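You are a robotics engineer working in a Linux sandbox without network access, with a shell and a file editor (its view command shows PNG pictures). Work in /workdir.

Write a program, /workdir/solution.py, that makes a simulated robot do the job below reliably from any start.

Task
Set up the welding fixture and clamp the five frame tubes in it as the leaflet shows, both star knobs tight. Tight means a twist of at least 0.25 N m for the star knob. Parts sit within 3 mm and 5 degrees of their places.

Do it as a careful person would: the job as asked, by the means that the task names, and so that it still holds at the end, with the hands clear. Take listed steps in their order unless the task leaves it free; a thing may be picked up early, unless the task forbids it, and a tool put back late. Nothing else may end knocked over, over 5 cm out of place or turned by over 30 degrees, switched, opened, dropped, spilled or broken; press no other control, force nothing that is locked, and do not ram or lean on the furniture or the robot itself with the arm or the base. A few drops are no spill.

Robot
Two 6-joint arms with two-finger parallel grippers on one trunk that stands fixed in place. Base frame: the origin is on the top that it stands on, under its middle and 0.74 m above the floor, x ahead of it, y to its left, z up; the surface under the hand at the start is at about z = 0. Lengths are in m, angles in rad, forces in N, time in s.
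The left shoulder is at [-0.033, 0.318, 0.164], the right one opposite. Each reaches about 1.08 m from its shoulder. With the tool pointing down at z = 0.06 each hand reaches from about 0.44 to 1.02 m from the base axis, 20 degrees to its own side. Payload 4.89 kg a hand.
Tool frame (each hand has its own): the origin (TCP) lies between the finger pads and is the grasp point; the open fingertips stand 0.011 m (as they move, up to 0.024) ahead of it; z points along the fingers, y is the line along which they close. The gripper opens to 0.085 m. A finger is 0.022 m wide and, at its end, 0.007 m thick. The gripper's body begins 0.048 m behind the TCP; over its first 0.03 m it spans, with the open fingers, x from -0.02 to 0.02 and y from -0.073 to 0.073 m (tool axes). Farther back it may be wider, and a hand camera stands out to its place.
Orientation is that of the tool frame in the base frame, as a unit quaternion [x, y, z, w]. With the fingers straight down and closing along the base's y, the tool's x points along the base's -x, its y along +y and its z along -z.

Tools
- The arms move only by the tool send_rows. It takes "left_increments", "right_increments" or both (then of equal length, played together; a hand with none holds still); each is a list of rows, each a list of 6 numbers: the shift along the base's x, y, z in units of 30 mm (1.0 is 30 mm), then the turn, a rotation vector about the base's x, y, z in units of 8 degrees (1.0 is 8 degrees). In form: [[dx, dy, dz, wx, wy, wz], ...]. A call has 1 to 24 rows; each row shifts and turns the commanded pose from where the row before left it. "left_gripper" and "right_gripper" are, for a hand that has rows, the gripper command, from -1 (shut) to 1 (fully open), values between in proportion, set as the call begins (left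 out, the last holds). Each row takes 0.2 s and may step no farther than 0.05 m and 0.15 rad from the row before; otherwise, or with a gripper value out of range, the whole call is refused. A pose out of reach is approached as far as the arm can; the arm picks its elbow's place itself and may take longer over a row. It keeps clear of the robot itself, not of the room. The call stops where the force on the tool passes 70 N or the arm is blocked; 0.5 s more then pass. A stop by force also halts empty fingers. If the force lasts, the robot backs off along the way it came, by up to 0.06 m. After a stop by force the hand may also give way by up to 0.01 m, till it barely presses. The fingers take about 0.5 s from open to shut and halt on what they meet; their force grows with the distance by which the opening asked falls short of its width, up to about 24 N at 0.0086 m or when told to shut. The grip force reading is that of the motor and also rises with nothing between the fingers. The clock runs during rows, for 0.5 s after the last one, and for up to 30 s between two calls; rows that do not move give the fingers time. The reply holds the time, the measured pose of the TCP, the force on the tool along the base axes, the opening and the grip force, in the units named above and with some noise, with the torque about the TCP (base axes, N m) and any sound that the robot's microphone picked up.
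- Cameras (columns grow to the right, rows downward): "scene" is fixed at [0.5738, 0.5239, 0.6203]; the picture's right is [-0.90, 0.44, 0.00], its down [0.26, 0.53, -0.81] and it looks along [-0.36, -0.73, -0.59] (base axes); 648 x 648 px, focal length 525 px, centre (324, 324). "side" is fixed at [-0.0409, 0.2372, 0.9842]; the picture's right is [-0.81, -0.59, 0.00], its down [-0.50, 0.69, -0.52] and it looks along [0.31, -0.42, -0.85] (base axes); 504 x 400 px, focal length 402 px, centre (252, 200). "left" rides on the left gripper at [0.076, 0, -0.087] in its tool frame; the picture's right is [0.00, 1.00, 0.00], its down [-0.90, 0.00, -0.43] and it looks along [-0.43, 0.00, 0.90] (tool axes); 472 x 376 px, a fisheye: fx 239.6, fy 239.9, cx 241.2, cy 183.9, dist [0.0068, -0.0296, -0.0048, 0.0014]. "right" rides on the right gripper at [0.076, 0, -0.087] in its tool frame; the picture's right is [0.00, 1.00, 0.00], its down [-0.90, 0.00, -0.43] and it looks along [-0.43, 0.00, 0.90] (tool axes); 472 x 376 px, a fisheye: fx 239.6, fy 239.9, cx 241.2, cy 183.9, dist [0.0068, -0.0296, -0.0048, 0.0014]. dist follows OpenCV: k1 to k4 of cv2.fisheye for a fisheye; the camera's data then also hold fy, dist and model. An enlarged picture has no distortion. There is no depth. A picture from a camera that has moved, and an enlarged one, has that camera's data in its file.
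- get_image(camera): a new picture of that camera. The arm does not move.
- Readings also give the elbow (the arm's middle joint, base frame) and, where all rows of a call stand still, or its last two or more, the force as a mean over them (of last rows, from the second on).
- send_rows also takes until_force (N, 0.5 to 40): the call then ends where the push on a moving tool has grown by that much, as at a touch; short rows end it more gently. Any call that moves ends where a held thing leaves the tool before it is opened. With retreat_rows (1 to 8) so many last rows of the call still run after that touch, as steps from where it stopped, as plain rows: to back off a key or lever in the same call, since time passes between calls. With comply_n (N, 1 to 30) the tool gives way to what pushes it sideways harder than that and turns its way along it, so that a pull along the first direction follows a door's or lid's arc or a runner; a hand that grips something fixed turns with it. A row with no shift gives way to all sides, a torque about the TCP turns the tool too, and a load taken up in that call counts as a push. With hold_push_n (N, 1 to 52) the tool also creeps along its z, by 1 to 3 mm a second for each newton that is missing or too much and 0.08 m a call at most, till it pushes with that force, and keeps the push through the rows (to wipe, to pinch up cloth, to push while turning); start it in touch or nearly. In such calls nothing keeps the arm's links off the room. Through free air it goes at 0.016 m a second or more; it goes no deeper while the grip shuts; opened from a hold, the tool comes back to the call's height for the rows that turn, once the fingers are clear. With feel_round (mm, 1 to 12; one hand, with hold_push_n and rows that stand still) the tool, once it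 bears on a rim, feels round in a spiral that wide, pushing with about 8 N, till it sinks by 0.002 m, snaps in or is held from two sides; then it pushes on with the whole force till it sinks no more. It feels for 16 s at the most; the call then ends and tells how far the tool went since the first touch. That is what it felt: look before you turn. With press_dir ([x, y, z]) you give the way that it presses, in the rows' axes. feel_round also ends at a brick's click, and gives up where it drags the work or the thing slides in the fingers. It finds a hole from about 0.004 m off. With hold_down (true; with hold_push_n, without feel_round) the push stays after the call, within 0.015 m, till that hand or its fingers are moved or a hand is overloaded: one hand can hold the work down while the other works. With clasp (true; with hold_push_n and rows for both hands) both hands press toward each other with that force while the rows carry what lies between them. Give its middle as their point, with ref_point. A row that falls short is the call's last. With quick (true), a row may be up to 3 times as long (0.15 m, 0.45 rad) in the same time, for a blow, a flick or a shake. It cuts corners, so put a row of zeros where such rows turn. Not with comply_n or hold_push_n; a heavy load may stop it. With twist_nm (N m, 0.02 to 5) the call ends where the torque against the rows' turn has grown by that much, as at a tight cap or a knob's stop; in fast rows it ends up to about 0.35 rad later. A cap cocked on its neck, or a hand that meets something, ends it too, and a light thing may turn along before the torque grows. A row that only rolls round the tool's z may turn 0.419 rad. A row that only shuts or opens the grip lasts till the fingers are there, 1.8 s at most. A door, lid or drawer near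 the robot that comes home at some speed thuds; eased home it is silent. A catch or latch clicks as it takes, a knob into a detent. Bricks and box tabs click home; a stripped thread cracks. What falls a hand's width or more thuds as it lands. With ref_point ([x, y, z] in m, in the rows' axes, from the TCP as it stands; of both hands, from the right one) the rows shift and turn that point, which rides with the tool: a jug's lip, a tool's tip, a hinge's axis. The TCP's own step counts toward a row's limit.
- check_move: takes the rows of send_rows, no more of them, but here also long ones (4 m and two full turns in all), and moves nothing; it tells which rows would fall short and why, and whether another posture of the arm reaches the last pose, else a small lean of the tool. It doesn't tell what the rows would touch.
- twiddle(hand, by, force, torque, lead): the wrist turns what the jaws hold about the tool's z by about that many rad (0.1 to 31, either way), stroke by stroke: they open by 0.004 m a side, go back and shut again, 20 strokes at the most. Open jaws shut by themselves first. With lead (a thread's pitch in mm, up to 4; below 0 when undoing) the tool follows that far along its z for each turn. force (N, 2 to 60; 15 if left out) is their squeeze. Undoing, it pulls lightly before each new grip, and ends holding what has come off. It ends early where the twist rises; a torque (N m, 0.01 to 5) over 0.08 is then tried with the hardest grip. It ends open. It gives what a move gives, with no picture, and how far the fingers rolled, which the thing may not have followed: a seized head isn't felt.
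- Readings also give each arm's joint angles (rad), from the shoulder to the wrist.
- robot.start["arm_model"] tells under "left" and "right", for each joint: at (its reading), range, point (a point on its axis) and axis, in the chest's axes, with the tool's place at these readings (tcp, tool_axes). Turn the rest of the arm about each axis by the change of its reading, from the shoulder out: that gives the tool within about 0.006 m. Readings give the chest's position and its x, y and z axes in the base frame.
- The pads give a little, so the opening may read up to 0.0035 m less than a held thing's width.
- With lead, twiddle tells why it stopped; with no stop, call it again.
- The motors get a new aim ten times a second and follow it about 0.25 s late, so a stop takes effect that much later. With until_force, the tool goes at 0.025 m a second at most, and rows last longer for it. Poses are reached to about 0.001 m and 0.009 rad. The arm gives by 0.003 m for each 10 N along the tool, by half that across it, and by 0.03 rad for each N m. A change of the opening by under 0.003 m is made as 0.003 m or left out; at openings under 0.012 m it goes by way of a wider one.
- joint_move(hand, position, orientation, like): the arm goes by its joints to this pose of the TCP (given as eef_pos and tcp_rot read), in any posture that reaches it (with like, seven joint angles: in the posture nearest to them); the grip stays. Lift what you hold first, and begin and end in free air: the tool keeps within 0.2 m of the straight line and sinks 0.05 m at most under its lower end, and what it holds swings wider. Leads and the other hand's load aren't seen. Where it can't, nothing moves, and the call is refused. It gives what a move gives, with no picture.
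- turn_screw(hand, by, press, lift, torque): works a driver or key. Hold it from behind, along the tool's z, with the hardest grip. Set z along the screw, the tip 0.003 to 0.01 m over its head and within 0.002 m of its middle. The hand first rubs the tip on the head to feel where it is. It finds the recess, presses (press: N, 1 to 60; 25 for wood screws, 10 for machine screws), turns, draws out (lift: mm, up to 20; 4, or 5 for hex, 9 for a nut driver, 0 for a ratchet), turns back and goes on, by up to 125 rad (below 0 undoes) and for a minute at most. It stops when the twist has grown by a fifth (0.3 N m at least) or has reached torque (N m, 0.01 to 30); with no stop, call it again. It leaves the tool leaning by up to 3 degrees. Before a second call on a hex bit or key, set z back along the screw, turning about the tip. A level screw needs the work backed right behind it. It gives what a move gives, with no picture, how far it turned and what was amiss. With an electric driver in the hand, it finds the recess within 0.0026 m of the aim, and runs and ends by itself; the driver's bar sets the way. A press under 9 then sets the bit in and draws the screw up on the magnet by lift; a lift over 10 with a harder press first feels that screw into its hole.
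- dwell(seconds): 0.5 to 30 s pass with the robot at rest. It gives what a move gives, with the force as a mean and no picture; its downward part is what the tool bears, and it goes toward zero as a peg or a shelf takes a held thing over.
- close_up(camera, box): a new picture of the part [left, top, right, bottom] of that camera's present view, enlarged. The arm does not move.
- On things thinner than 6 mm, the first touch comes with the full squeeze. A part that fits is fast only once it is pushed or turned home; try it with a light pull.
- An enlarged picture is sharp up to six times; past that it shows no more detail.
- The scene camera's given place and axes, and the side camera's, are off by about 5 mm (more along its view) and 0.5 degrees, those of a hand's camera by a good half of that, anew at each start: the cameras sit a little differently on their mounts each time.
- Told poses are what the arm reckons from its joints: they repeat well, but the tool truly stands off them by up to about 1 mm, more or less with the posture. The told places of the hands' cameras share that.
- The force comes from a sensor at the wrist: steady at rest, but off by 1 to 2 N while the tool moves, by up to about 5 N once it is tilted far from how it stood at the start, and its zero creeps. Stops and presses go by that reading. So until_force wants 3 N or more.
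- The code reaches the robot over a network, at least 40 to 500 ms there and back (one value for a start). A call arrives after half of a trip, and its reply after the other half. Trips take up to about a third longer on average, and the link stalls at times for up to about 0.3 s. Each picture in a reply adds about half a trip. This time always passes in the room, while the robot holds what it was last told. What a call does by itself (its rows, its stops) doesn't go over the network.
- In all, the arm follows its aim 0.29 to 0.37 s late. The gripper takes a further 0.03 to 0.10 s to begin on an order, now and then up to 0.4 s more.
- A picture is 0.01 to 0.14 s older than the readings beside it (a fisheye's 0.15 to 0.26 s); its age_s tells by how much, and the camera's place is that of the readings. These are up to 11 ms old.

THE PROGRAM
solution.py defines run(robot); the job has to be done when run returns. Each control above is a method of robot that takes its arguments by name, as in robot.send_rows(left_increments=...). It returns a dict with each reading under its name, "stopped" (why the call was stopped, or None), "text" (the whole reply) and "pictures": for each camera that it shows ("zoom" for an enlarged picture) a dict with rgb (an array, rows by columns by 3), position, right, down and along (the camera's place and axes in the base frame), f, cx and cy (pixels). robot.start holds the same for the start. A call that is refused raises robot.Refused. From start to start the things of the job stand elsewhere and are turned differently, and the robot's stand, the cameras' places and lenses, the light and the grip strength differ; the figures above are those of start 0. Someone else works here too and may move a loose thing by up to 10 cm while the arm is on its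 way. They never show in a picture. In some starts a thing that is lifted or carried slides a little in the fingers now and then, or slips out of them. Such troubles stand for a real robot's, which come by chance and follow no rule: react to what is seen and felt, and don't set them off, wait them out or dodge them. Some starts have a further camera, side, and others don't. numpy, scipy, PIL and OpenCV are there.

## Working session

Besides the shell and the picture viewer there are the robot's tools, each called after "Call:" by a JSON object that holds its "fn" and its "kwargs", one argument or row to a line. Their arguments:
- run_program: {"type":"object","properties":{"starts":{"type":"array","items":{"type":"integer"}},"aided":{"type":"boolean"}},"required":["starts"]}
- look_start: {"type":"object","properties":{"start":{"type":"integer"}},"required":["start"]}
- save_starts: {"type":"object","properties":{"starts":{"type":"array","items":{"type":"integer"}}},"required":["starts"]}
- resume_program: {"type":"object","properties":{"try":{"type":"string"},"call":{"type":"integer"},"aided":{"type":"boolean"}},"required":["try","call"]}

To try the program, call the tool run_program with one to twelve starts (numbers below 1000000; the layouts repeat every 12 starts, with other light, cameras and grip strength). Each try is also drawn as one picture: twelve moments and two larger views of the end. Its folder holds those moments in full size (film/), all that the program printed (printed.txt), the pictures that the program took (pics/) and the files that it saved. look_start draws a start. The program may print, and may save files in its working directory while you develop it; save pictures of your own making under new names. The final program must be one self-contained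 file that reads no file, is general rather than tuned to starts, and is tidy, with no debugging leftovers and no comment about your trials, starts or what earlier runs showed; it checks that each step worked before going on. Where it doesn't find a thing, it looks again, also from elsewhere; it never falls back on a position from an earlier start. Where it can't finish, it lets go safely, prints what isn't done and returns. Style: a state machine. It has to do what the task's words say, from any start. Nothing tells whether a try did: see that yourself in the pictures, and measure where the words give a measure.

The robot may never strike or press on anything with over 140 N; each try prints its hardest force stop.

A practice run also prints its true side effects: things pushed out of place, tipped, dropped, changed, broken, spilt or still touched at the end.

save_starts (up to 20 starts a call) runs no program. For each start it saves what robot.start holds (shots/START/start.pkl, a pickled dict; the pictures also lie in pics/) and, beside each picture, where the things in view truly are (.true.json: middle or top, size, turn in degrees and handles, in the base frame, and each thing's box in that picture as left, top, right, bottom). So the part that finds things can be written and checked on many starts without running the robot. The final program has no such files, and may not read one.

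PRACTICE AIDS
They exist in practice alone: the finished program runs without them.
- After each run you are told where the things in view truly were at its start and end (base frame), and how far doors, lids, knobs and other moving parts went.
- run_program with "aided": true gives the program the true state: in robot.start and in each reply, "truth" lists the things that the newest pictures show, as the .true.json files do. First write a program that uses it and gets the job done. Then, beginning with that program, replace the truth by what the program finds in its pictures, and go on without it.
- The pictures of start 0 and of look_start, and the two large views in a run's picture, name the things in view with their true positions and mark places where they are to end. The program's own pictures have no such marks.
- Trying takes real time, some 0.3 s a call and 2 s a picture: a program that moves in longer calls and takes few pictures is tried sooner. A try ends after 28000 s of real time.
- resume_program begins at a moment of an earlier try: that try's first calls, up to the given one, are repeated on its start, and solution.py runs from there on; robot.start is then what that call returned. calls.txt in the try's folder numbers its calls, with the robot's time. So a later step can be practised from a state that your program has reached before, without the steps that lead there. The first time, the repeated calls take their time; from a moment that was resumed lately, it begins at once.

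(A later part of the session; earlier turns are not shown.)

```bash
cd /workdir; ls; cat build.sh; wc -l src/*.py
```

```text
build.sh
dev
pics
runs
shots
solution.py
src
start0
v
#!/bin/sh
# usage: build.sh [dev add-ons...]
cd /workdir
cat src/*.py "$@" > solution.py
python -c "import ast;ast.parse(open('solution.py').read())" && wc -l solution.py
   204 src/10_head.py
   258 src/20_things.py
   343 src/30_arm.py
   277 src/40_sight.py
   283 src/50_parts.py
   155 src/60_workplace.py
   234 src/70_plans.py
   129 src/80_seating.py
   452 src/90_job.py
  2335 total
```

```bash
cd /workdir; cat src/10_head.py src/20_things.py
```

```text
"""Set up the welding fixture as its leaflet shows and tighten both star knobs.

The hand cameras find the plate and the parts, a small planner picks grips and
collision-free paths, and every part is seated by touch and checked by sight.
The job itself is the state machine `Job` at the end of this file.
"""
import heapq
import itertools
from contextlib import contextmanager, suppress
from dataclasses import dataclass, field, replace
from functools import cache, cached_property

import cv2
import numpy as np
from scipy import ndimage, optimize, special
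from scipy.spatial.transform import Rotation

X, Y, Z = np.eye(3)
HANDS = ("right", "left")


class Trouble(Exception):
    """A step did not work; the state machine decides what follows."""


# ------------------------------------------------------------------ frames


def frame(position=(0, 0, 0), rotation=None):
    """A 4 x 4 pose."""
    pose = np.eye(4)
    pose[:3, 3] = position
    if rotation is not None:
        pose[:3, :3] = rotation
    return pose


def turn(vector, position=(0, 0, 0)):
    """The pose at a position that is turned by a rotation vector."""
    return frame(position, Rotation.from_rotvec(vector).as_matrix())


def turn_about(point, vector):
    """The motion that turns by a rotation vector about a point."""
    return turn(vector, point) @ frame(-np.asarray(point))


def shifted(pose, offset):
    """A pose, or a stack of poses, moved in the base frame."""
    result = np.array(pose)
    result[..., :3, 3] += offset
    return result


def inverse(pose):
    return frame(-pose[:3, 3] @ pose[:3, :3], pose[:3, :3].T)


def apply(pose, points):
    return np.asarray(points) @ pose[:3, :3].T + pose[:3, 3]


def unit(vector):
    return vector / np.maximum(np.linalg.norm(vector, axis=-1, keepdims=True), 1e-12)


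def length(vector):
    return np.linalg.norm(vector, axis=-1)


def angle(a, b):
    return np.arccos(np.clip(np.sum(unit(a) * unit(b), axis=-1), -1, 1))


def nearest_axis(direction):
    k = np.argmax(np.abs(direction))
    return np.eye(3)[k] * np.sign(direction[k])


def difference(start, end):
    """The shift and the rotation vector, in base axes, from one pose to another."""
    rotation = Rotation.from_matrix(end[:3, :3] @ start[:3, :3].T)
    return end[:3, 3] - start[:3, 3], rotation.as_rotvec()


def between(start, end, share):
    shift, vector = difference(start, end)
    return shifted(turn_about(start[:3, 3], share * vector) @ start, share * shift)


def swing(a, b):
    """The shortest rotation vector that takes direction a to direction b."""
    return unit(np.cross(a, b)) * angle(a, b)


# ------------------------------------------------------------------ solids


@dataclass
class Prism:
    """A box along its own z with rounded side edges; a cylinder if fully rounded."""

    pose: np.ndarray
    half: tuple
    radius: float = 0.0
    bevel: tuple = (0.0, 0.0)
    colour: str = ""

    def moved(self, pose):
        return replace(self, pose=pose @ self.pose)

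    def ring(self, z, inset=0.0):
        a, b = self.half[0] - self.radius, self.half[1] - self.radius
        steps = 1 if self.radius == 0 else 3 if a > 0 else 7
        points = []
        for k, (sx, sy) in enumerate(((1, 1), (-1, 1), (-1, -1), (1, -1))):
            for t in (k + np.linspace(0, 1, steps)) * np.pi / 2:
                r = self.radius - inset
                points.append((sx * a + r * np.cos(t), sy * b + r * np.sin(t), z))
        return apply(self.pose, points)

    def corners(self):
        h, (low, high) = self.half[2], self.bevel
        rings = [self.ring(-h, low), self.ring(h, high)]
        rings += [self.ring(z) for z, cut in ((low - h, low), (h - high, high)) if cut]
        return np.vstack(rings)


def box(xs, ys, zs, rounding=0.0):
    low, high = np.array([xs, ys, zs]).T
    return Prism(frame((low + high) / 2), tuple((high - low) / 2), rounding, (0.6 * rounding,) * 2)


def painted(colour, prisms):
    return [replace(prism, colour=colour) for prism in prisms]


def cylinder(x, y, radius, zs, bevel=(0.0, 0.0)):
    return Prism(frame((x, y, np.mean(zs))), (radius, radius, np.ptp(zs) / 2), radius, bevel)


def rod(a, b, radius):
    """The cylinder that encloses a capsule."""
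    a, b = np.asarray(a, float), np.asarray(b, float)
    pose = turn(swing(Z, b - a), (a + b) / 2)
    return Prism(pose, (radius, radius, length(b - a) / 2 + radius), radius)


class Solids:
    """A set of prisms, for distances and lines of sight."""

    def __init__(self, prisms):
        self.prisms = list(prisms)
        poses = np.array([p.pose for p in self.prisms]).reshape(-1, 4, 4)
        self.axes, self.middle = poses[:, :3, :3], poses[:, :3, 3]
        self.half = np.array([p.half for p in self.prisms]).reshape(-1, 3)
        self.radius = np.array([p.radius for p in self.prisms])

    def of_colour(self, colour):
        return Solids(p for p in self.prisms if p.colour == colour)

    def distance(self, points, within=0.1):
        """Signed distance of each point from the nearest solid, up to a limit."""
        flat = np.reshape(points, (-1, 3))
        nearest = np.full(len(flat), within)
        extent = np.einsum("kij,kj->ki", np.abs(self.axes), self.half) + within
        low, high = self.middle - extent, self.middle + extent
        for k in np.flatnonzero(np.all((low < flat.max(0, initial=-9)) & (high > flat.min(0, initial=9)), axis=1)):
            near = np.flatnonzero(np.all((flat > low[k]) & (flat < high[k]), axis=1))
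            d = np.abs((flat[near] - self.middle[k]) @ self.axes[k]) - self.half[k]
            a, b, along = d[:, 0] + self.radius[k], d[:, 1] + self.radius[k], d[:, 2]
            across = _corner_distance(a, b) - self.radius[k]
            nearest[near] = np.minimum(nearest[near], _corner_distance(across, along))
        return nearest.reshape(np.shape(points)[:-1])

    def first_hit(self, origin, directions):
        """How far each ray goes before it meets a solid."""
        nearest = np.full(len(directions), np.inf)
        for axes, middle, half, radius in zip(self.axes, self.middle, self.half, self.radius):
            start, way = (origin - middle) @ axes, directions @ axes + 1e-12
            a, b = (-half - start) / way, (half - start) / way
            enter, leave = np.minimum(a, b).max(1), np.maximum(a, b).min(1)
            if radius == half[0]:
                speed = np.sum(way[:, :2] ** 2, axis=1)
                closest = -way[:, :2] @ start[:2] / speed
                chord = np.sqrt(np.maximum(closest ** 2 + (radius ** 2 - start[:2] @ start[:2]) / speed, 0))
                enter, leave = np.maximum(enter, closest - chord), np.minimum(leave, closest + chord)
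            nearest = np.where((enter < leave) & (enter > 0), np.minimum(nearest, enter), nearest)
        return nearest


def _corner_distance(a, b):
    return np.hypot(np.maximum(a, 0), np.maximum(b, 0)) + np.minimum(np.maximum(a, b), 0)


def first_ball_hit(origin, directions, balls):
    """How far each ray goes before it meets one of the balls (x, y, z, radius)."""
    offset = balls[:, :3] - origin
    along = directions @ offset.T
    inside = balls[:, 3] ** 2 - (np.sum(offset ** 2, axis=1) - along ** 2)
    depth = along - np.sqrt(np.maximum(inside, 0))
    return np.where((inside > 0) & (depth > 0), depth, np.inf).min(1)


# ------------------------------------------------------------------ the parts


@dataclass(eq=False)
class Kind:
    """A kind of part, in its own frame."""

    name: str
    count: int
    colour: str
    body: list                  # the prisms that show the colour
    grips: list                 # (point, closing axis, width, cost)
    depths: tuple               # where the fingertips may end from a grip point (ahead, aside), best first
    rests: list                 # turns in which it can lie on the bench, the handiest first
    alike: list                 # turns that leave it as it was
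    period: float               # its shape repeats with this angle when seen from above
    pegs: list = field(default_factory=list)
    bore: float = 0.0
    entry: float = 0.0          # how far it goes into its holes or down its stud
    usual: int = 1              # so many of its rests are common

    def __post_init__(self):
        self.body = painted(self.colour, self.body)
        self.hulls = [p.corners() for p in self.body]
        self.corners = np.vstack(self.hulls + [p.corners() for p in self.pegs])
        shown = np.vstack(self.hulls)
        self.middle = (shown.min(0) + shown.max(0)) / 2
        self.size = length(self.corners - self.middle).max()
        self.skin, self.bulk = self._points(0.022), self._points(0.006)
        self.rests = [self.grounded(rest) for rest in self.rests]
        # (point, normal, whether it shows the colour): these tell top from bottom
        self.marks = [(np.r_[apply(peg.pose, X * (peg.radius - 0.003))[:2], z], normal, normal[2] > 0)
                      for peg in self.pegs
                      for z, normal in ((self.corners[:, 2].min(), -Z), (shown[:, 2].max(), Z))]

    def _points(self, spacing):
        """Points spread over the surface."""
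        points = []
        for prism in self.body + self.pegs:
            axes = [np.linspace(-h, h, 2 + int(2 * h / spacing)) for h in prism.half]
            grid = np.array(list(itertools.product(*axes)))
            grid = grid[np.any(np.abs(grid) == prism.half, axis=1)]
            if prism.radius == prism.half[0]:
                grid[:, :2] = unit(grid[:, :2]) * np.abs(grid[:, :2]).max(1, keepdims=True)
            points.append(apply(prism.pose, grid))
        return np.vstack(points)

    def balls(self, pose):
        """The surface as balls for the collision check."""
        return np.c_[apply(pose, self.skin), np.zeros(len(self.skin))]

    def coloured(self, up):
        """The corners of the convex pieces that show the colour. Glossy parts show it only on top."""
        flat_on_top = np.abs(up[:2] if self in TUBES else up[2]).max() > 0.85
        if self.colour not in ("steel", "black") or not flat_on_top:
            return self.hulls
        heights = [hull @ nearest_axis(up) for hull in self.hulls]
        return [hull[h > h.max() - 0.0022] for hull, h in zip(self.hulls, heights)]

    def grounded(self, pose):
        """The pose moved up or down until its lowest corner is at zero."""
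        return shifted(pose, -Z * apply(pose, self.corners)[:, 2].min())

    def resting(self, rest, yaw, x, y, floor):
        """Its pose with the middle over (x, y), lying on a floor of that height."""
        pose = turn(yaw * Z) @ rest
        middle = apply(pose, self.middle)
        return shifted(pose, (x - middle[0], y - middle[1], floor))


class Lobes(Prism):
    """Two opposite lobes of a knob's star."""

    def ring(self, z, inset=0.0):
        t = np.radians(np.linspace((-30, 150), (30, 210), 9)).T.ravel()
        r = 0.022 + 0.002 * np.cos(6 * t) - inset
        return apply(self.pose, np.c_[r * np.cos(t), r * np.sin(t), np.full(len(t), z)])


def _spins(count):
    return [turn(Z * 2 * np.pi * k / count) for k in range(count)]


def _either_way_up(count):
    return [flip @ spin for flip in (UPRIGHT, FLIP) for spin in _spins(count)]


def _spokes(count):
    return [np.array([np.cos(t), np.sin(t), 0]) for t in np.arange(count) * np.pi / count]


def _tube(name, count, size, stations):
    grips = [(s * Z, axis, 0.025, 220 * size * abs(s)) for s in stations for axis in (X, Y)]
    return Kind(name, count, "steel", [Prism(np.eye(4), (0.0125, 0.0125, size / 2), 0.003)],
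                grips, DEEP, [ON_SIDE], _either_way_up(4), np.pi)


UPRIGHT, ON_SIDE, FLIP = np.eye(4), turn(X * np.pi / 2), turn(X * np.pi)
DEEP = ((0.007, 0), (0.004, 0), (0, 0))
DEAREST = 9.0                   # a transfer that costs more goes by way of the bench
SHALLOW = ((0.0026, 0), (0.001, 0.006), (0.001, -0.006), (-0.0003, 0.0075), (-0.0003, -0.0075))

BLOCK = Kind(
    "corner block", 4, "red",
    [box((-0.012, 0.062), (-0.012, 0.012), (0, 0.022), 0.002),
     box((-0.012, 0.012), (-0.012, 0.062), (0, 0.022), 0.002)],
    [(s * along + 0.011 * Z, across, 0.024, 40 * abs(s - 0.03))
     for along, across in ((X, Y), (Y, X)) for s in (0.03, 0.036, 0.043, 0.05)]
    + [(0.036 * along + 0.011 * Z, unit(across - slope * Z), 0.024 + 0.014 * slope, DEAREST + 5 * slope)
       for along, across in ((X, Y), (Y, X)) for slope in (0.12, 0.24)],
    DEEP, [turn(np.radians(16.7) * unit(X - Y)), ON_SIDE, turn(-Y * np.pi / 2), FLIP], [UPRIGHT], 2 * np.pi,
    pegs=[cylinder(x, y, 0.0078, (-0.014, 0), (0.002, 0)) for x, y in ((0.05, 0), (0, 0.05))], entry=0.014)
LONG_TUBE = _tube("long tube", 2, 0.325, (0, -0.02, 0.02, -0.04, 0.04))
SHORT_TUBE = _tube("short tube", 3, 0.124, (0, -0.015, 0.015, -0.033, 0.033))
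PIN = Kind(
    "stop pin", 4, "brass",
    [cylinder(0, 0, 0.012, (0, 0.038), (0, 0.002)), cylinder(0, 0, 0.0078, (-0.014, 0), (0.002, 0))],
    [(z * Z, axis, 0.024, cost) for z, cost in ((0.02, 0), (0.029, 0.3)) for axis in _spokes(12)]
    + [(0.012 * Z, Z, 0.052, 2)],
    ((0.007, 0), (0.003, 0)), [UPRIGHT, ON_SIDE, FLIP], _spins(24), 0.0, entry=0.014, usual=2)
BAR = Kind(
    "clamp bar", 2, "blue", [box((-0.09, 0.09), (-0.014, 0.014), (-0.005, 0.005), 0.0015)],
    [(s * X, Y, 0.028, 25 * abs(s) + 2000 * s ** 2 * (abs(s) > 0.03)) for s in np.arange(-4, 5) * 0.015]
    + [(0.02 * side * X, Z, 0.01, DEAREST) for side in (1, -1)],
    SHALLOW, [UPRIGHT, turn(X * np.radians(66)), ON_SIDE], _either_way_up(2), np.pi, bore=0.006, entry=0.027)
WASHER = Kind(
    "thick washer", 2, "steel", [cylinder(0, 0, 0.014, (-0.004, 0.004))],
    [(np.zeros(3), axis, 0.028, 0) for axis in _spokes(12)],
    SHALLOW, [UPRIGHT, ON_SIDE], _either_way_up(24), 0.0, bore=0.0065, entry=0.017)
KNOB = Kind(
    "star knob", 2, "black",
    [Lobes(spin @ frame(0.022 * Z), (0.024, 0.01, 0.008), 0.01, (0.001, 0.001)) for spin in _spins(6)[:3]],
    [(0.022 * Z, axis, 0.043, 0) for axis in _spokes(6)[1::2]] + [(0.022 * Z, axis, 0.048, 2) for axis in _spokes(3)],
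    DEEP, [UPRIGHT, turn(X * np.radians(55)), ON_SIDE, FLIP], _spins(24), np.pi / 3,
    pegs=[cylinder(0, 0, 0.011, (0, 0.014))], entry=0.0105)
KINDS = (BLOCK, LONG_TUBE, SHORT_TUBE, PIN, BAR, WASHER, KNOB)
TUBES = (LONG_TUBE, SHORT_TUBE)
PLUGS = (BLOCK, PIN)            # these may stand in holes


@dataclass(eq=False)
class Part:
    kind: Kind
    pose: np.ndarray
    score: float = 0.0
    place: object = None        # where it has been built in

    @property
    def middle(self):
        return apply(self.pose, self.kind.middle)

    def prisms(self):
        return [p.moved(self.pose) for p in self.kind.body + self.kind.pegs]


# ------------------------------------------------------------------ the fixture
# The plate's frame lies in the middle of its top, x across it toward the leaflet.

PLATE_TOP = 0.040
HOLE_RADIUS = 0.008
STUDS = (-0.075, 0.075)
STUD_TOP = 0.052
THREAD_PITCH = 0.0015
HOLES = np.array([(0.05 * i, 0.05 * j + 0.025, 0) for i in range(-2, 3) for j in range(-4, 4)
                  if i or j not in (-2, 1)])
BETWEEN_HOLES = np.array([(0.05 * i + 0.025, 0.05 * j, 0) for i in range(-2, 2) for j in range(-3, 4)])
PLATE = ((-0.125, 0.125), (-0.2, 0.2))
BENCH = ((-0.455, 0.340), (-0.600, 0.660))
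RACK = ((-0.135, 0.125), (0.228, 0.442))
RACK_TOP = 0.018


@dataclass(eq=False)
class Place:
    """Where a part belongs, in the plate's frame."""

    step: int
    kind: Kind
    pose: np.ndarray
    label: str
    part: Part = None
    done: bool = False


def leaflet_places():
    """The places in the order of the leaflet's steps."""
    along_x, along_y = turn(Y * np.pi / 2), turn(X * np.pi / 2)
    corners = ((1, -1, 1), (1, 1, 2), (-1, -1, 0), (-1, 1, 3))
    steps = [
        (2, BLOCK, [turn(Z * quarter * np.pi / 2, (0.1 * i, 0.175 * j, 0)) for i, j, quarter in corners]),
        (3, LONG_TUBE, [shifted(along_y, (x, 0, 0.0125)) for x in (0.075, -0.075)]),
        (4, SHORT_TUBE, [shifted(along_x, (0, y, 0.0125)) for y in (-0.15, 0.15)]),
        (5, PIN, [frame((0, y, 0)) for y in (-0.125, -0.025, 0.025, 0.125)]),
        (6, SHORT_TUBE, [shifted(along_x, (0, 0, 0.0125))]),
        (7, BAR, [frame((0, y, 0.030)) for y in STUDS]),
        (8, WASHER, [frame((0, y, 0.039)) for y in STUDS]),
        (9, KNOB, [frame((0, y, 0.043)) for y in STUDS]),
    ]
    return [Place(step, kind, pose, f"step {step}, {kind.name} {n} of {len(poses)}")
            for step, kind, poses in steps for n, pose in enumerate(poses, 1)]


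def over(area, plate, xy):
    """Which of the spots (x, y) lie over an area of the plate's frame."""
    local = (np.asarray(xy)[..., :2] - plate[:2, 3]) @ plate[:2, :2]
    low, high = np.transpose(area)
    return np.all((local > low) & (local < high), axis=-1)


def ground(plate, xy):
    """The height of the bench, the rack or the plate at spots (x, y)."""
    return plate[2, 3] - PLATE_TOP + PLATE_TOP * over(PLATE, plate, xy) + RACK_TOP * over(RACK, plate, xy)


def _board(ys, foot, top):
    """A leaflet that leans from its foot (x, z) to its top (x, z), with the stand behind it."""
    (x0, z0), (x1, z1) = foot, top
    lean = turn(Y * np.arctan2(x1 - x0, z1 - z0), (x0, 0, z0))
    return box((0, 0.02), ys, (0, np.hypot(x1 - x0, z1 - z0))).moved(lean)


def fixture(plate):
    """The plate with its lugs and studs, and the parts rack."""
    low = -PLATE_TOP
    prisms = painted("black", [box(*PLATE, (low, 0)), box((-0.02, 0.02), (-0.22, 0.22), (low, low + 0.008))])
    prisms += painted("steel", [box(*RACK, (low, low + RACK_TOP))] + [
        cylinder(0, y, radius, (0, top)) for y in STUDS for radius, top in ((0.005, STUD_TOP), (0.009, 0.005))])
    return [p.moved(plate) for p in prisms]


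def surroundings(plate):
    """What stands round the fixture and has to be left alone."""
    low = -PLATE_TOP
    plinth = box((0.138, 0.35), (-0.225, 0.225), (low, low + 0.052))
    prisms = [replace(plinth, colour="blue"),
              _board((-0.198, 0.198), (0.146, 0.012), (0.32, 0.31)),          # leaflet
              box((0.2, 0.33), (-0.14, 0.14), (0, 0.2)),
              box((0.342, 0.6), (-2, 2), (low, 2)),                         # walls
              box((-1, 0.6), (1.33, 2), (low, 2)),
              box((-1.8, -0.55), (0.8, 1.4), (low, 0.2)),                   # cabinet
              box((-0.172, 0.008), (0.523, 0.675), (low, low + 0.035)),     # tray
              box((-0.17, 0.02), (0.68, 1.1), (low, low + 0.14)),           # next jobs
              _board((0.595, 1.0), (0.12, low), (0.29, 0.26)),
              box((0.18, 0.3), (0.595, 1.0), (low, 0.08)),
              box((-0.16, 0.05), (-1.3, -0.755), (low, low + 0.08)),
              _board((-1.3, -0.74), (0.08, low), (0.27, 0.25))]
    return [p.moved(plate) for p in prisms]


def mast():
    """The camera mast in the middle of the robot's stand."""
    return [cylinder(0, 0, 0.047, (0, 0.075)), box((-0.09, 0.05), (-0.05, 0.05), (0.06, 0.12)),
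            rod((0, 0, 0.12), (-0.15, 0, 0.9), 0.025), rod((-0.02, 0, 0.22), (-0.15, 0, 0.9), 0.045)]


UNSEEN_BENCH = [box((0.32, 1), (-2, 2), (0, 0.24)), box((0.7, 1), (-2, 2), (0, 2)), box((-1, 1), (0.72, 2), (0, 2))]
```

```bash
cd /workdir; cat src/30_arm.py
```

```text
# ------------------------------------------------------------------ arm model

FULL_OPENING = 0.085
SELF_GAP = 0.022                # the hand and its load keep this far from the robot's own body
SENSOR = -0.14 * Z              # the force sensor's place in the tool frame


def fingertip(opening):
    """How far the fingertips stand ahead of the TCP."""
    return np.sqrt(0.057 ** 2 - (opening / 2 - 0.0065) ** 2) - 0.033


def finger_balls(opening):
    """The fingers as balls (x, y, z, radius) in the tool frame."""
    y, tip = opening / 2, fingertip(opening)
    knuckle = np.array([0, y + 0.024, tip - 0.051, 0.012])
    root = np.array([0, 0.061, -0.062 - 0.3 * opening, 0.012])
    balls = [(x, y + 0.0036, tip - back, 0.0036)
             for x in (-0.0074, 0, 0.0074) for back in (0.0036, 0.011, 0.018, 0.026, 0.034)]
    balls += [(x, y + out, tip, 0) for x in (-0.011, 0.011) for out in (0, 0.007)]
    balls += [(0, y + 0.0066, tip - back, 0.0063) for back in (0.014, 0.023, 0.032)]
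    balls += [(x, y + 0.009, tip - 0.046, 0.009) for x in (-0.007, 0.007)]
    balls += [(x, y / 2 + 0.01, -0.052, 0.009) for x in (-0.011, 0.011)]
    balls += list(np.linspace(knuckle, root, 3))
    balls = np.array(balls)
    return np.vstack([balls, balls * (1, -1, 1, 1)])


PALM_BALLS = np.array(
    [(0, y, -0.068, 0.021) for y in (-0.014, 0.014)] + [(0, y, -0.088, 0.031) for y in (-0.013, 0.013)]
    + [(0, 0, -0.115, 0.04), (0.055, 0, -0.112, 0.013)]
    + [(-0.04, y, z, 0.018) for y in (-0.007, 0.007) for z in (-0.093, -0.108)])
CAMERA_BALL = np.array([(0.081, 0, -0.099, 0.022)])


def hand_balls(*openings):
    return np.vstack([finger_balls(w) for w in openings] + [PALM_BALLS, CAMERA_BALL])


class Arm:
    """Kinematics of one arm, elbow up. The left one is the right one's mirror image."""

    UPPER, FORE, OFFSET, WRIST, TOOL = 0.425, 0.392, 0.134, 0.100, 0.242
    CAP = 0.038                 # more room behind the wrist's links, for their housings
    LINK_RADII = np.array([0.066, 0.062, 0.056, 0.06, 0.043, 0.045, 0.045, 0.043])
    LINK_BALLS = (0, 3, 7, 3, 8, 4, 3, 4)
    LEVERS = np.array([0.9, 0.9, 0.65, 0.4, 0.35, 0.18])
    JOINTS = [0, 1, 3, 4, 5, 6]

    def __init__(self, model, chest):
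        self.mirror = np.array([1, np.sign(model["axis"][0][2]), 1])
        self.shoulder = np.add(model["point"][0], chest)
        self.limits = np.array(model["range"])[self.JOINTS] + (0.08, -0.08)
        self.limits[2, 0] = 0.3
        self.limits[4] = 0.35, np.pi - 0.35

    def forward(self, q):
        """Tool poses and link axes (pairs of end points) for rows of joint angles."""
        q = np.atleast_2d(q).T[..., None]
        out, side = np.cos(q[0]) * X + np.sin(q[0]) * Y, np.cos(q[0]) * Y - np.sin(q[0]) * X
        bend = q[1] + q[2]
        pitch = bend - q[3]
        elbow = self.UPPER * (np.sin(q[1]) * out + np.cos(q[1]) * Z)
        wrist = elbow + self.FORE * (np.sin(bend) * out + np.cos(bend) * Z)
        ahead = np.cos(pitch) * out - np.sin(pitch) * Z
        z = np.cos(q[4]) * side - np.sin(q[4]) * (np.sin(pitch) * out + np.cos(pitch) * Z)
        x = -np.cos(q[5]) * ahead - np.sin(q[5]) * np.cross(z, ahead)
        bow = wrist + self.OFFSET * side
        hub = bow + self.WRIST * ahead
        links = np.array([
            (0 * out - 0.13 * Z, 0 * out + 0.02 * Z), (0 * out, 0.155 * side),
            (0.138 * side, elbow + 0.138 * side), (elbow + 0.155 * side, elbow + 0.02 * side),
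            (elbow + 0.007 * side, wrist + 0.007 * side), (wrist - 0.015 * side, bow),
            (bow - 0.015 * ahead, hub), (hub - 0.02 * z, hub + 0.1 * z)])
        x, z = x * self.mirror, z * self.mirror
        poses = np.tile(np.eye(4), (len(x), 1, 1))
        poses[:, :3] = np.stack([x, np.cross(z, x), z, hub * self.mirror + self.TOOL * z + self.shoulder], 2)
        return poses, links.transpose(2, 0, 1, 3) * self.mirror + self.shoulder

    def solve(self, poses):
        """Joint angles for tool poses, and whether the arm can take them."""
        poses = np.reshape(poses, (-1, 4, 4))
        x, z = poses[:, :3, 0] * self.mirror, poses[:, :3, 2] * self.mirror
        hub = (poses[:, :3, 3] - self.shoulder) * self.mirror - self.TOOL * z
        reach = length(hub[:, :2])
        q0 = np.arctan2(hub[:, 1], hub[:, 0]) - np.arcsin(self.OFFSET / np.maximum(reach, self.OFFSET))
        out = np.c_[np.cos(q0), np.sin(q0), 0 * q0]
        q4 = angle(z, np.cross(Z, out))
        pitch = np.arctan2(-np.sum(z * out, 1), -z[:, 2])
        ahead = np.cos(pitch)[:, None] * out - np.sin(pitch)[:, None] * Z
        bow = hub - self.WRIST * ahead
        r, h = np.sum(bow * out, 1), bow[:, 2]
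        cosine = (r * r + h * h - self.UPPER ** 2 - self.FORE ** 2) / (2 * self.UPPER * self.FORE)
        q2 = np.arccos(np.clip(cosine, -1, 1))
        q1 = np.arctan2(r, h) - np.arctan2(self.FORE * np.sin(q2), self.UPPER + self.FORE * np.cos(q2))
        q5 = np.arctan2(-np.sum(x * np.cross(z, ahead), 1), -np.sum(x * ahead, 1))
        q = np.c_[q0, q1, q2, q1 + q2 - pitch, q4, q5]
        allowed = np.all((q > self.limits[:, 0]) & (q < self.limits[:, 1]), axis=1)
        return q, allowed & (reach > self.OFFSET + 0.04)

    def balls(self, q, carried):
        """The arm and the balls that ride with the tool: middles, radii, and the link axes."""
        poses, links = self.forward(q)
        middles = [np.linspace(links[:, k, 0], links[:, k, 1], n, axis=1)
                   for k, n in enumerate(self.LINK_BALLS)]
        middles.append(np.einsum("bij,nj->bni", poses[:, :3, :3], carried[:, :3]) + poses[:, None, :3, 3])
        radii = np.r_[np.repeat(self.LINK_RADII, self.LINK_BALLS), carried[:, 3]]
        return np.concatenate(middles, axis=1), radii, links

    def clearance(self, q, carried, solids):
        """For each posture, the least gap of the tool's balls and of the links.

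        The links' gap counts toward the solids, the bench and the robot itself.
        """
        middles, radii, links = self.balls(q, carried)
        gaps = np.minimum(solids.distance(middles), middles[..., 2]) - radii
        first = np.cumsum((0,) + self.LINK_BALLS)
        tool = first[-1]
        caps = links[:, 5:, 0] + self.CAP * unit(links[:, 5:, 0] - links[:, 5:, 1])
        cap_gaps = np.minimum(solids.distance(caps), caps[..., 2]) - self.LINK_RADII[5:]
        link_gap = np.minimum(gaps[:, :tool].min(1), cap_gaps.min(1))
        for link, beyond, margin in ((0, 5, SELF_GAP), (1, 5, SELF_GAP), (2, 6, SELF_GAP), (4, 7, 0)):
            a, b = links[:, None, link, 0], links[:, None, link, 1]
            offset = middles[:, first[beyond]:] - a
            share = np.clip(np.sum(offset * (b - a), -1) / np.sum((b - a) ** 2, -1), 0, 1)
            own = length(offset - share[..., None] * (b - a)) - radii[first[beyond]:]
            link_gap = np.minimum(link_gap, own.min(1) - self.LINK_RADII[link] - margin)
        return gaps[:, tool:], link_gap

    def prisms(self, q, margin=SELF_GAP):
        """The whole arm as solids, from its foot to its hand."""
        poses, links = self.forward(q)
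        hand = Prism(poses[0] @ frame((0.02, 0, -0.06)), np.add((0.08, 0.07, 0.08), margin))
        return [rod(a, b, r + margin) for (a, b), r in zip(links[0], self.LINK_RADII)] + [hand]


def tool_down(position, yaw=0.0):
    return turn(Z * yaw, position) @ turn(Y * np.pi)


# ------------------------------------------------------------------ paths

TRAVEL_FLOOR = 0.065            # nothing travels lower than this
TRAVEL_GAP = 0.012
LINK_GAP = 0.012


class Space:
    """The room as one arm finds it, with what its tool carries."""

    def __init__(self, arm, solids, carried):
        self.arm, self.solids, self.carried = arm, solids, carried

    def slack(self, q):
        """By how much postures keep the gaps that travelling needs."""
        tool, links = self.arm.clearance(q, self.carried, self.solids)
        poses, _ = self.arm.forward(q)
        heights = poses[:, 2, :3] @ self.carried[:, :3].T + poses[:, 2, 3:] - self.carried[:, 3]
        return np.min([tool.min(1) - TRAVEL_GAP, links - LINK_GAP, heights.min(1) - TRAVEL_FLOOR], axis=0)

    def open_way(self, a, b, allowance):
        steps = 2 + int(np.abs(b - a) @ self.arm.LEVERS / 0.025)
        line = np.linspace(a, b, steps)
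        return all(self.slack(q).min() >= allowance for q in (line[::5], line))

    def path(self, start, goal, rng):
        """Postures that lead from start to goal in straight lines of the joints."""
        allowance = min(0, self.slack(np.array([start, goal])).min()) - 0.001
        if self.open_way(start, goal, allowance):
            return [goal]
        ends, _ = self.arm.forward([start, goal])
        raised = [shifted(pose, Z * up) for pose in ends for up in (0.04, 0.1, 0.18, 0.3)]
        for count in (0, 40, 160):
            q, allowed = self.arm.solve(raised)
            nodes = np.vstack([q[allowed], self._scatter(start, goal, count, rng)])
            nodes = np.vstack([start, goal, nodes[self.slack(nodes) > 0]] if len(nodes) else [start, goal])
            way = self._search(nodes, allowance)
            if way:
                return way
        raise Trouble("no free path")

    def _scatter(self, start, goal, count, rng):
        """Random postures between the two and round them: with the tool down, and like theirs."""
        if count == 0:
            return np.zeros((0, 6))
        spots = rng.uniform((0.25, -0.1, 0.12), (0.75, 0.1, 0.55), (count, 3))
        q, allowed = self.arm.solve([tool_down(s + self.arm.shoulder * (1, 1, 0)) for s in spots])
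        for joint in (0, 5):
            low, high = sorted((start[joint], goal[joint]))
            q[:, joint] = np.clip(rng.uniform(low - 0.5, high + 0.5, count), *self.arm.limits[joint])
        ends, _ = self.arm.forward([start, goal])
        offsets = rng.uniform((-0.1, -0.2, 0), (0.25, 0.2, 0.25), (count, 3))
        near, possible = self.arm.solve([shifted(ends[k % 2], offset) for k, offset in enumerate(offsets)])
        return np.vstack([q[allowed], near[possible]])

    def _search(self, nodes, allowance):
        """The shortest way from node 0 to node 1; edges are checked as they come up."""
        cost = np.abs(nodes[:, None] - nodes[None]) @ self.arm.LEVERS + 0.15
        queue, before, checks = [(0.0, 0.0, 0, 0)], {}, 0
        while queue and checks < 900:
            _, spent, node, parent = heapq.heappop(queue)
            if node in before:
                continue
            checks += 1
            if node and not self.open_way(nodes[parent], nodes[node], allowance):
                continue
            before[node] = parent
            if node == 1:
                way = []
                while node:
                    way.insert(0, nodes[node])
                    node = before[node]
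                return way
            for other in range(1, len(nodes)):
                if other not in before:
                    total = spent + cost[node, other]
                    heapq.heappush(queue, (total + (other != 1) * 1.5 * cost[other, 1], total, other, node))
        return None


# ------------------------------------------------------------------ moving a hand


class Hand:
    """One arm of the real robot: its readings and its moves."""

    def __init__(self, robot, name, readings):
        self.robot, self.name, self.readings = robot, name, readings
        self.arm = Arm(robot.start["arm_model"][name], robot.start["chest position"])
        self.parking = None             # the posture in which it waits
        self.aim = self.pose            # the pose that was last commanded
        self.opening = FULL_OPENING     # the opening that was last asked for
        self.camera = Camera(name, robot.start["pictures"][name], self.pose)
        self.plate = None               # the plate's pose as this arm reckons it
        self.held = None                # a Part whose pose is in the tool frame
        self.held_width = 0.0

    def read(self, key):
        return np.array(self.readings[f"{self.name}_{key}"], float)

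    @property
    def pose(self):
        return frame(self.read("eef_pos"), Rotation.from_quat(self.read("tcp_rot")).as_matrix())

    @property
    def joints(self):
        return self.read("joint angles")[Arm.JOINTS]

    @property
    def width(self):
        return float(self.read("width"))

    @property
    def load(self):
        """The pose of the held part."""
        return self.pose @ self.held.pose

    @property
    def wrist_torque(self):
        """The torque about the sensor, which is free of the force reading's noise."""
        return self.read("torque") - np.cross(self.pose[:3, :3] @ SENSOR, self.read("force"))

    def carried(self):
        balls = hand_balls(self.width)
        return np.vstack([balls, self.held.kind.balls(self.held.pose)]) if self.held else balls

    def note(self, reply):
        self.readings.update(reply)
        return reply

    def follow(self, poses, **options):
        """Send the poses as rows. Returns why the call was stopped, or None."""
        poses = list(poses)
        while poses:
            rows = []
            for pose in poses[:24]:
                shift, vector = difference(self.aim, pose)
                rows.append([float(v) for v in (*shift / 0.03, *np.degrees(vector) / 8)])
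                self.aim = pose
            poses = poses[24:]
            reply = self.note(self.robot.send_rows(**{f"{self.name}_increments": rows}, **options))
            if reply["stopped"] or "hold_push_n" in options or "comply_n" in options:
                self.aim = self.pose
            if "blocked" in str(reply["stopped"]):
                raise Trouble(f"the {self.name} arm was blocked")
            if reply["stopped"]:
                return reply["stopped"]
        return None

    def line(self, target, step=0.02, **options):
        """Go straight to a pose. Returns why the move was stopped, or None."""
        start = self.aim
        shift, vector = difference(start, target)
        count = int(max(length(shift) / step, length(vector) / min(0.12, 6 * step))) + 1
        stopped = self.follow([between(start, target, k / count) for k in range(1, count + 1)], **options)
        if stopped and length(shift) > 0.002:
            self.aim = between(start, target, (self.pose[:3, 3] - start[:3, 3]) @ shift / (shift @ shift))
        return stopped

    def lower(self, pose, force, step=0.005):
        """Bring the held part to a pose, up to a touch. Returns whether it touched."""
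        stopped = self.line(pose @ inverse(self.held.pose), step, until_force=force)
        self.check_hold()
        return bool(stopped)

    def holds(self):
        return self.held is not None and abs(self.width - self.held_width) < 0.006

    def check_hold(self):
        if not self.holds():
            raise Trouble(f"the {self.held.kind.name} is not in the fingers")

    def take_bearings(self):
        """Free of load, the hand stands where it was commanded to, also after the robot has felt its way."""
        shift, vector = difference(self.aim, self.pose)
        if length(shift) > 0.0015 or length(vector) > 0.015:
            self.aim = self.pose

    def glide(self, q, target=None):
        """Go along a straight line of the joints, easing in and out."""
        self.take_bearings()
        line, _ = self.arm.forward(np.linspace(self.joints, q, 41))
        steps = [difference(a, b) for a, b in zip(line, line[1:])]
        pace = max(max(length(s) / 0.044, length(v) / 0.13) for s, v in steps) * 40
        count = int(max(pace, np.abs(q - self.joints).max() / 0.2)) + 1
        shares = np.r_[0.4, np.ones(count - 1), 0.4, 0.2].cumsum()
        shares /= shares[-1]
        poses, _ = self.arm.forward(self.joints + shares[:, None] * (q - self.joints))
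        target = poses[-1] if target is None else target
        before, after = inverse(line[0]) @ self.aim, inverse(poses[-1]) @ target
        stopped = self.follow([p @ between(before, after, s) for p, s in zip(poses, shares)] + [target])
        shift, vector = difference(self.pose, target)
        if stopped or length(shift) > 0.006 or length(vector) > 0.04:
            self.aim = self.pose
            raise Trouble(f"the {self.name} arm did not get where it was sent ({stopped or 'it fell short'})")
        self.aim = between(self.aim, self.pose, 0.4)

    def grip(self, opening):
        self.opening = min(opening, FULL_OPENING)
        command = {f"{self.name}_gripper": 2 * self.opening / FULL_OPENING - 1}
        self.follow([self.aim] * 3, **command)
```

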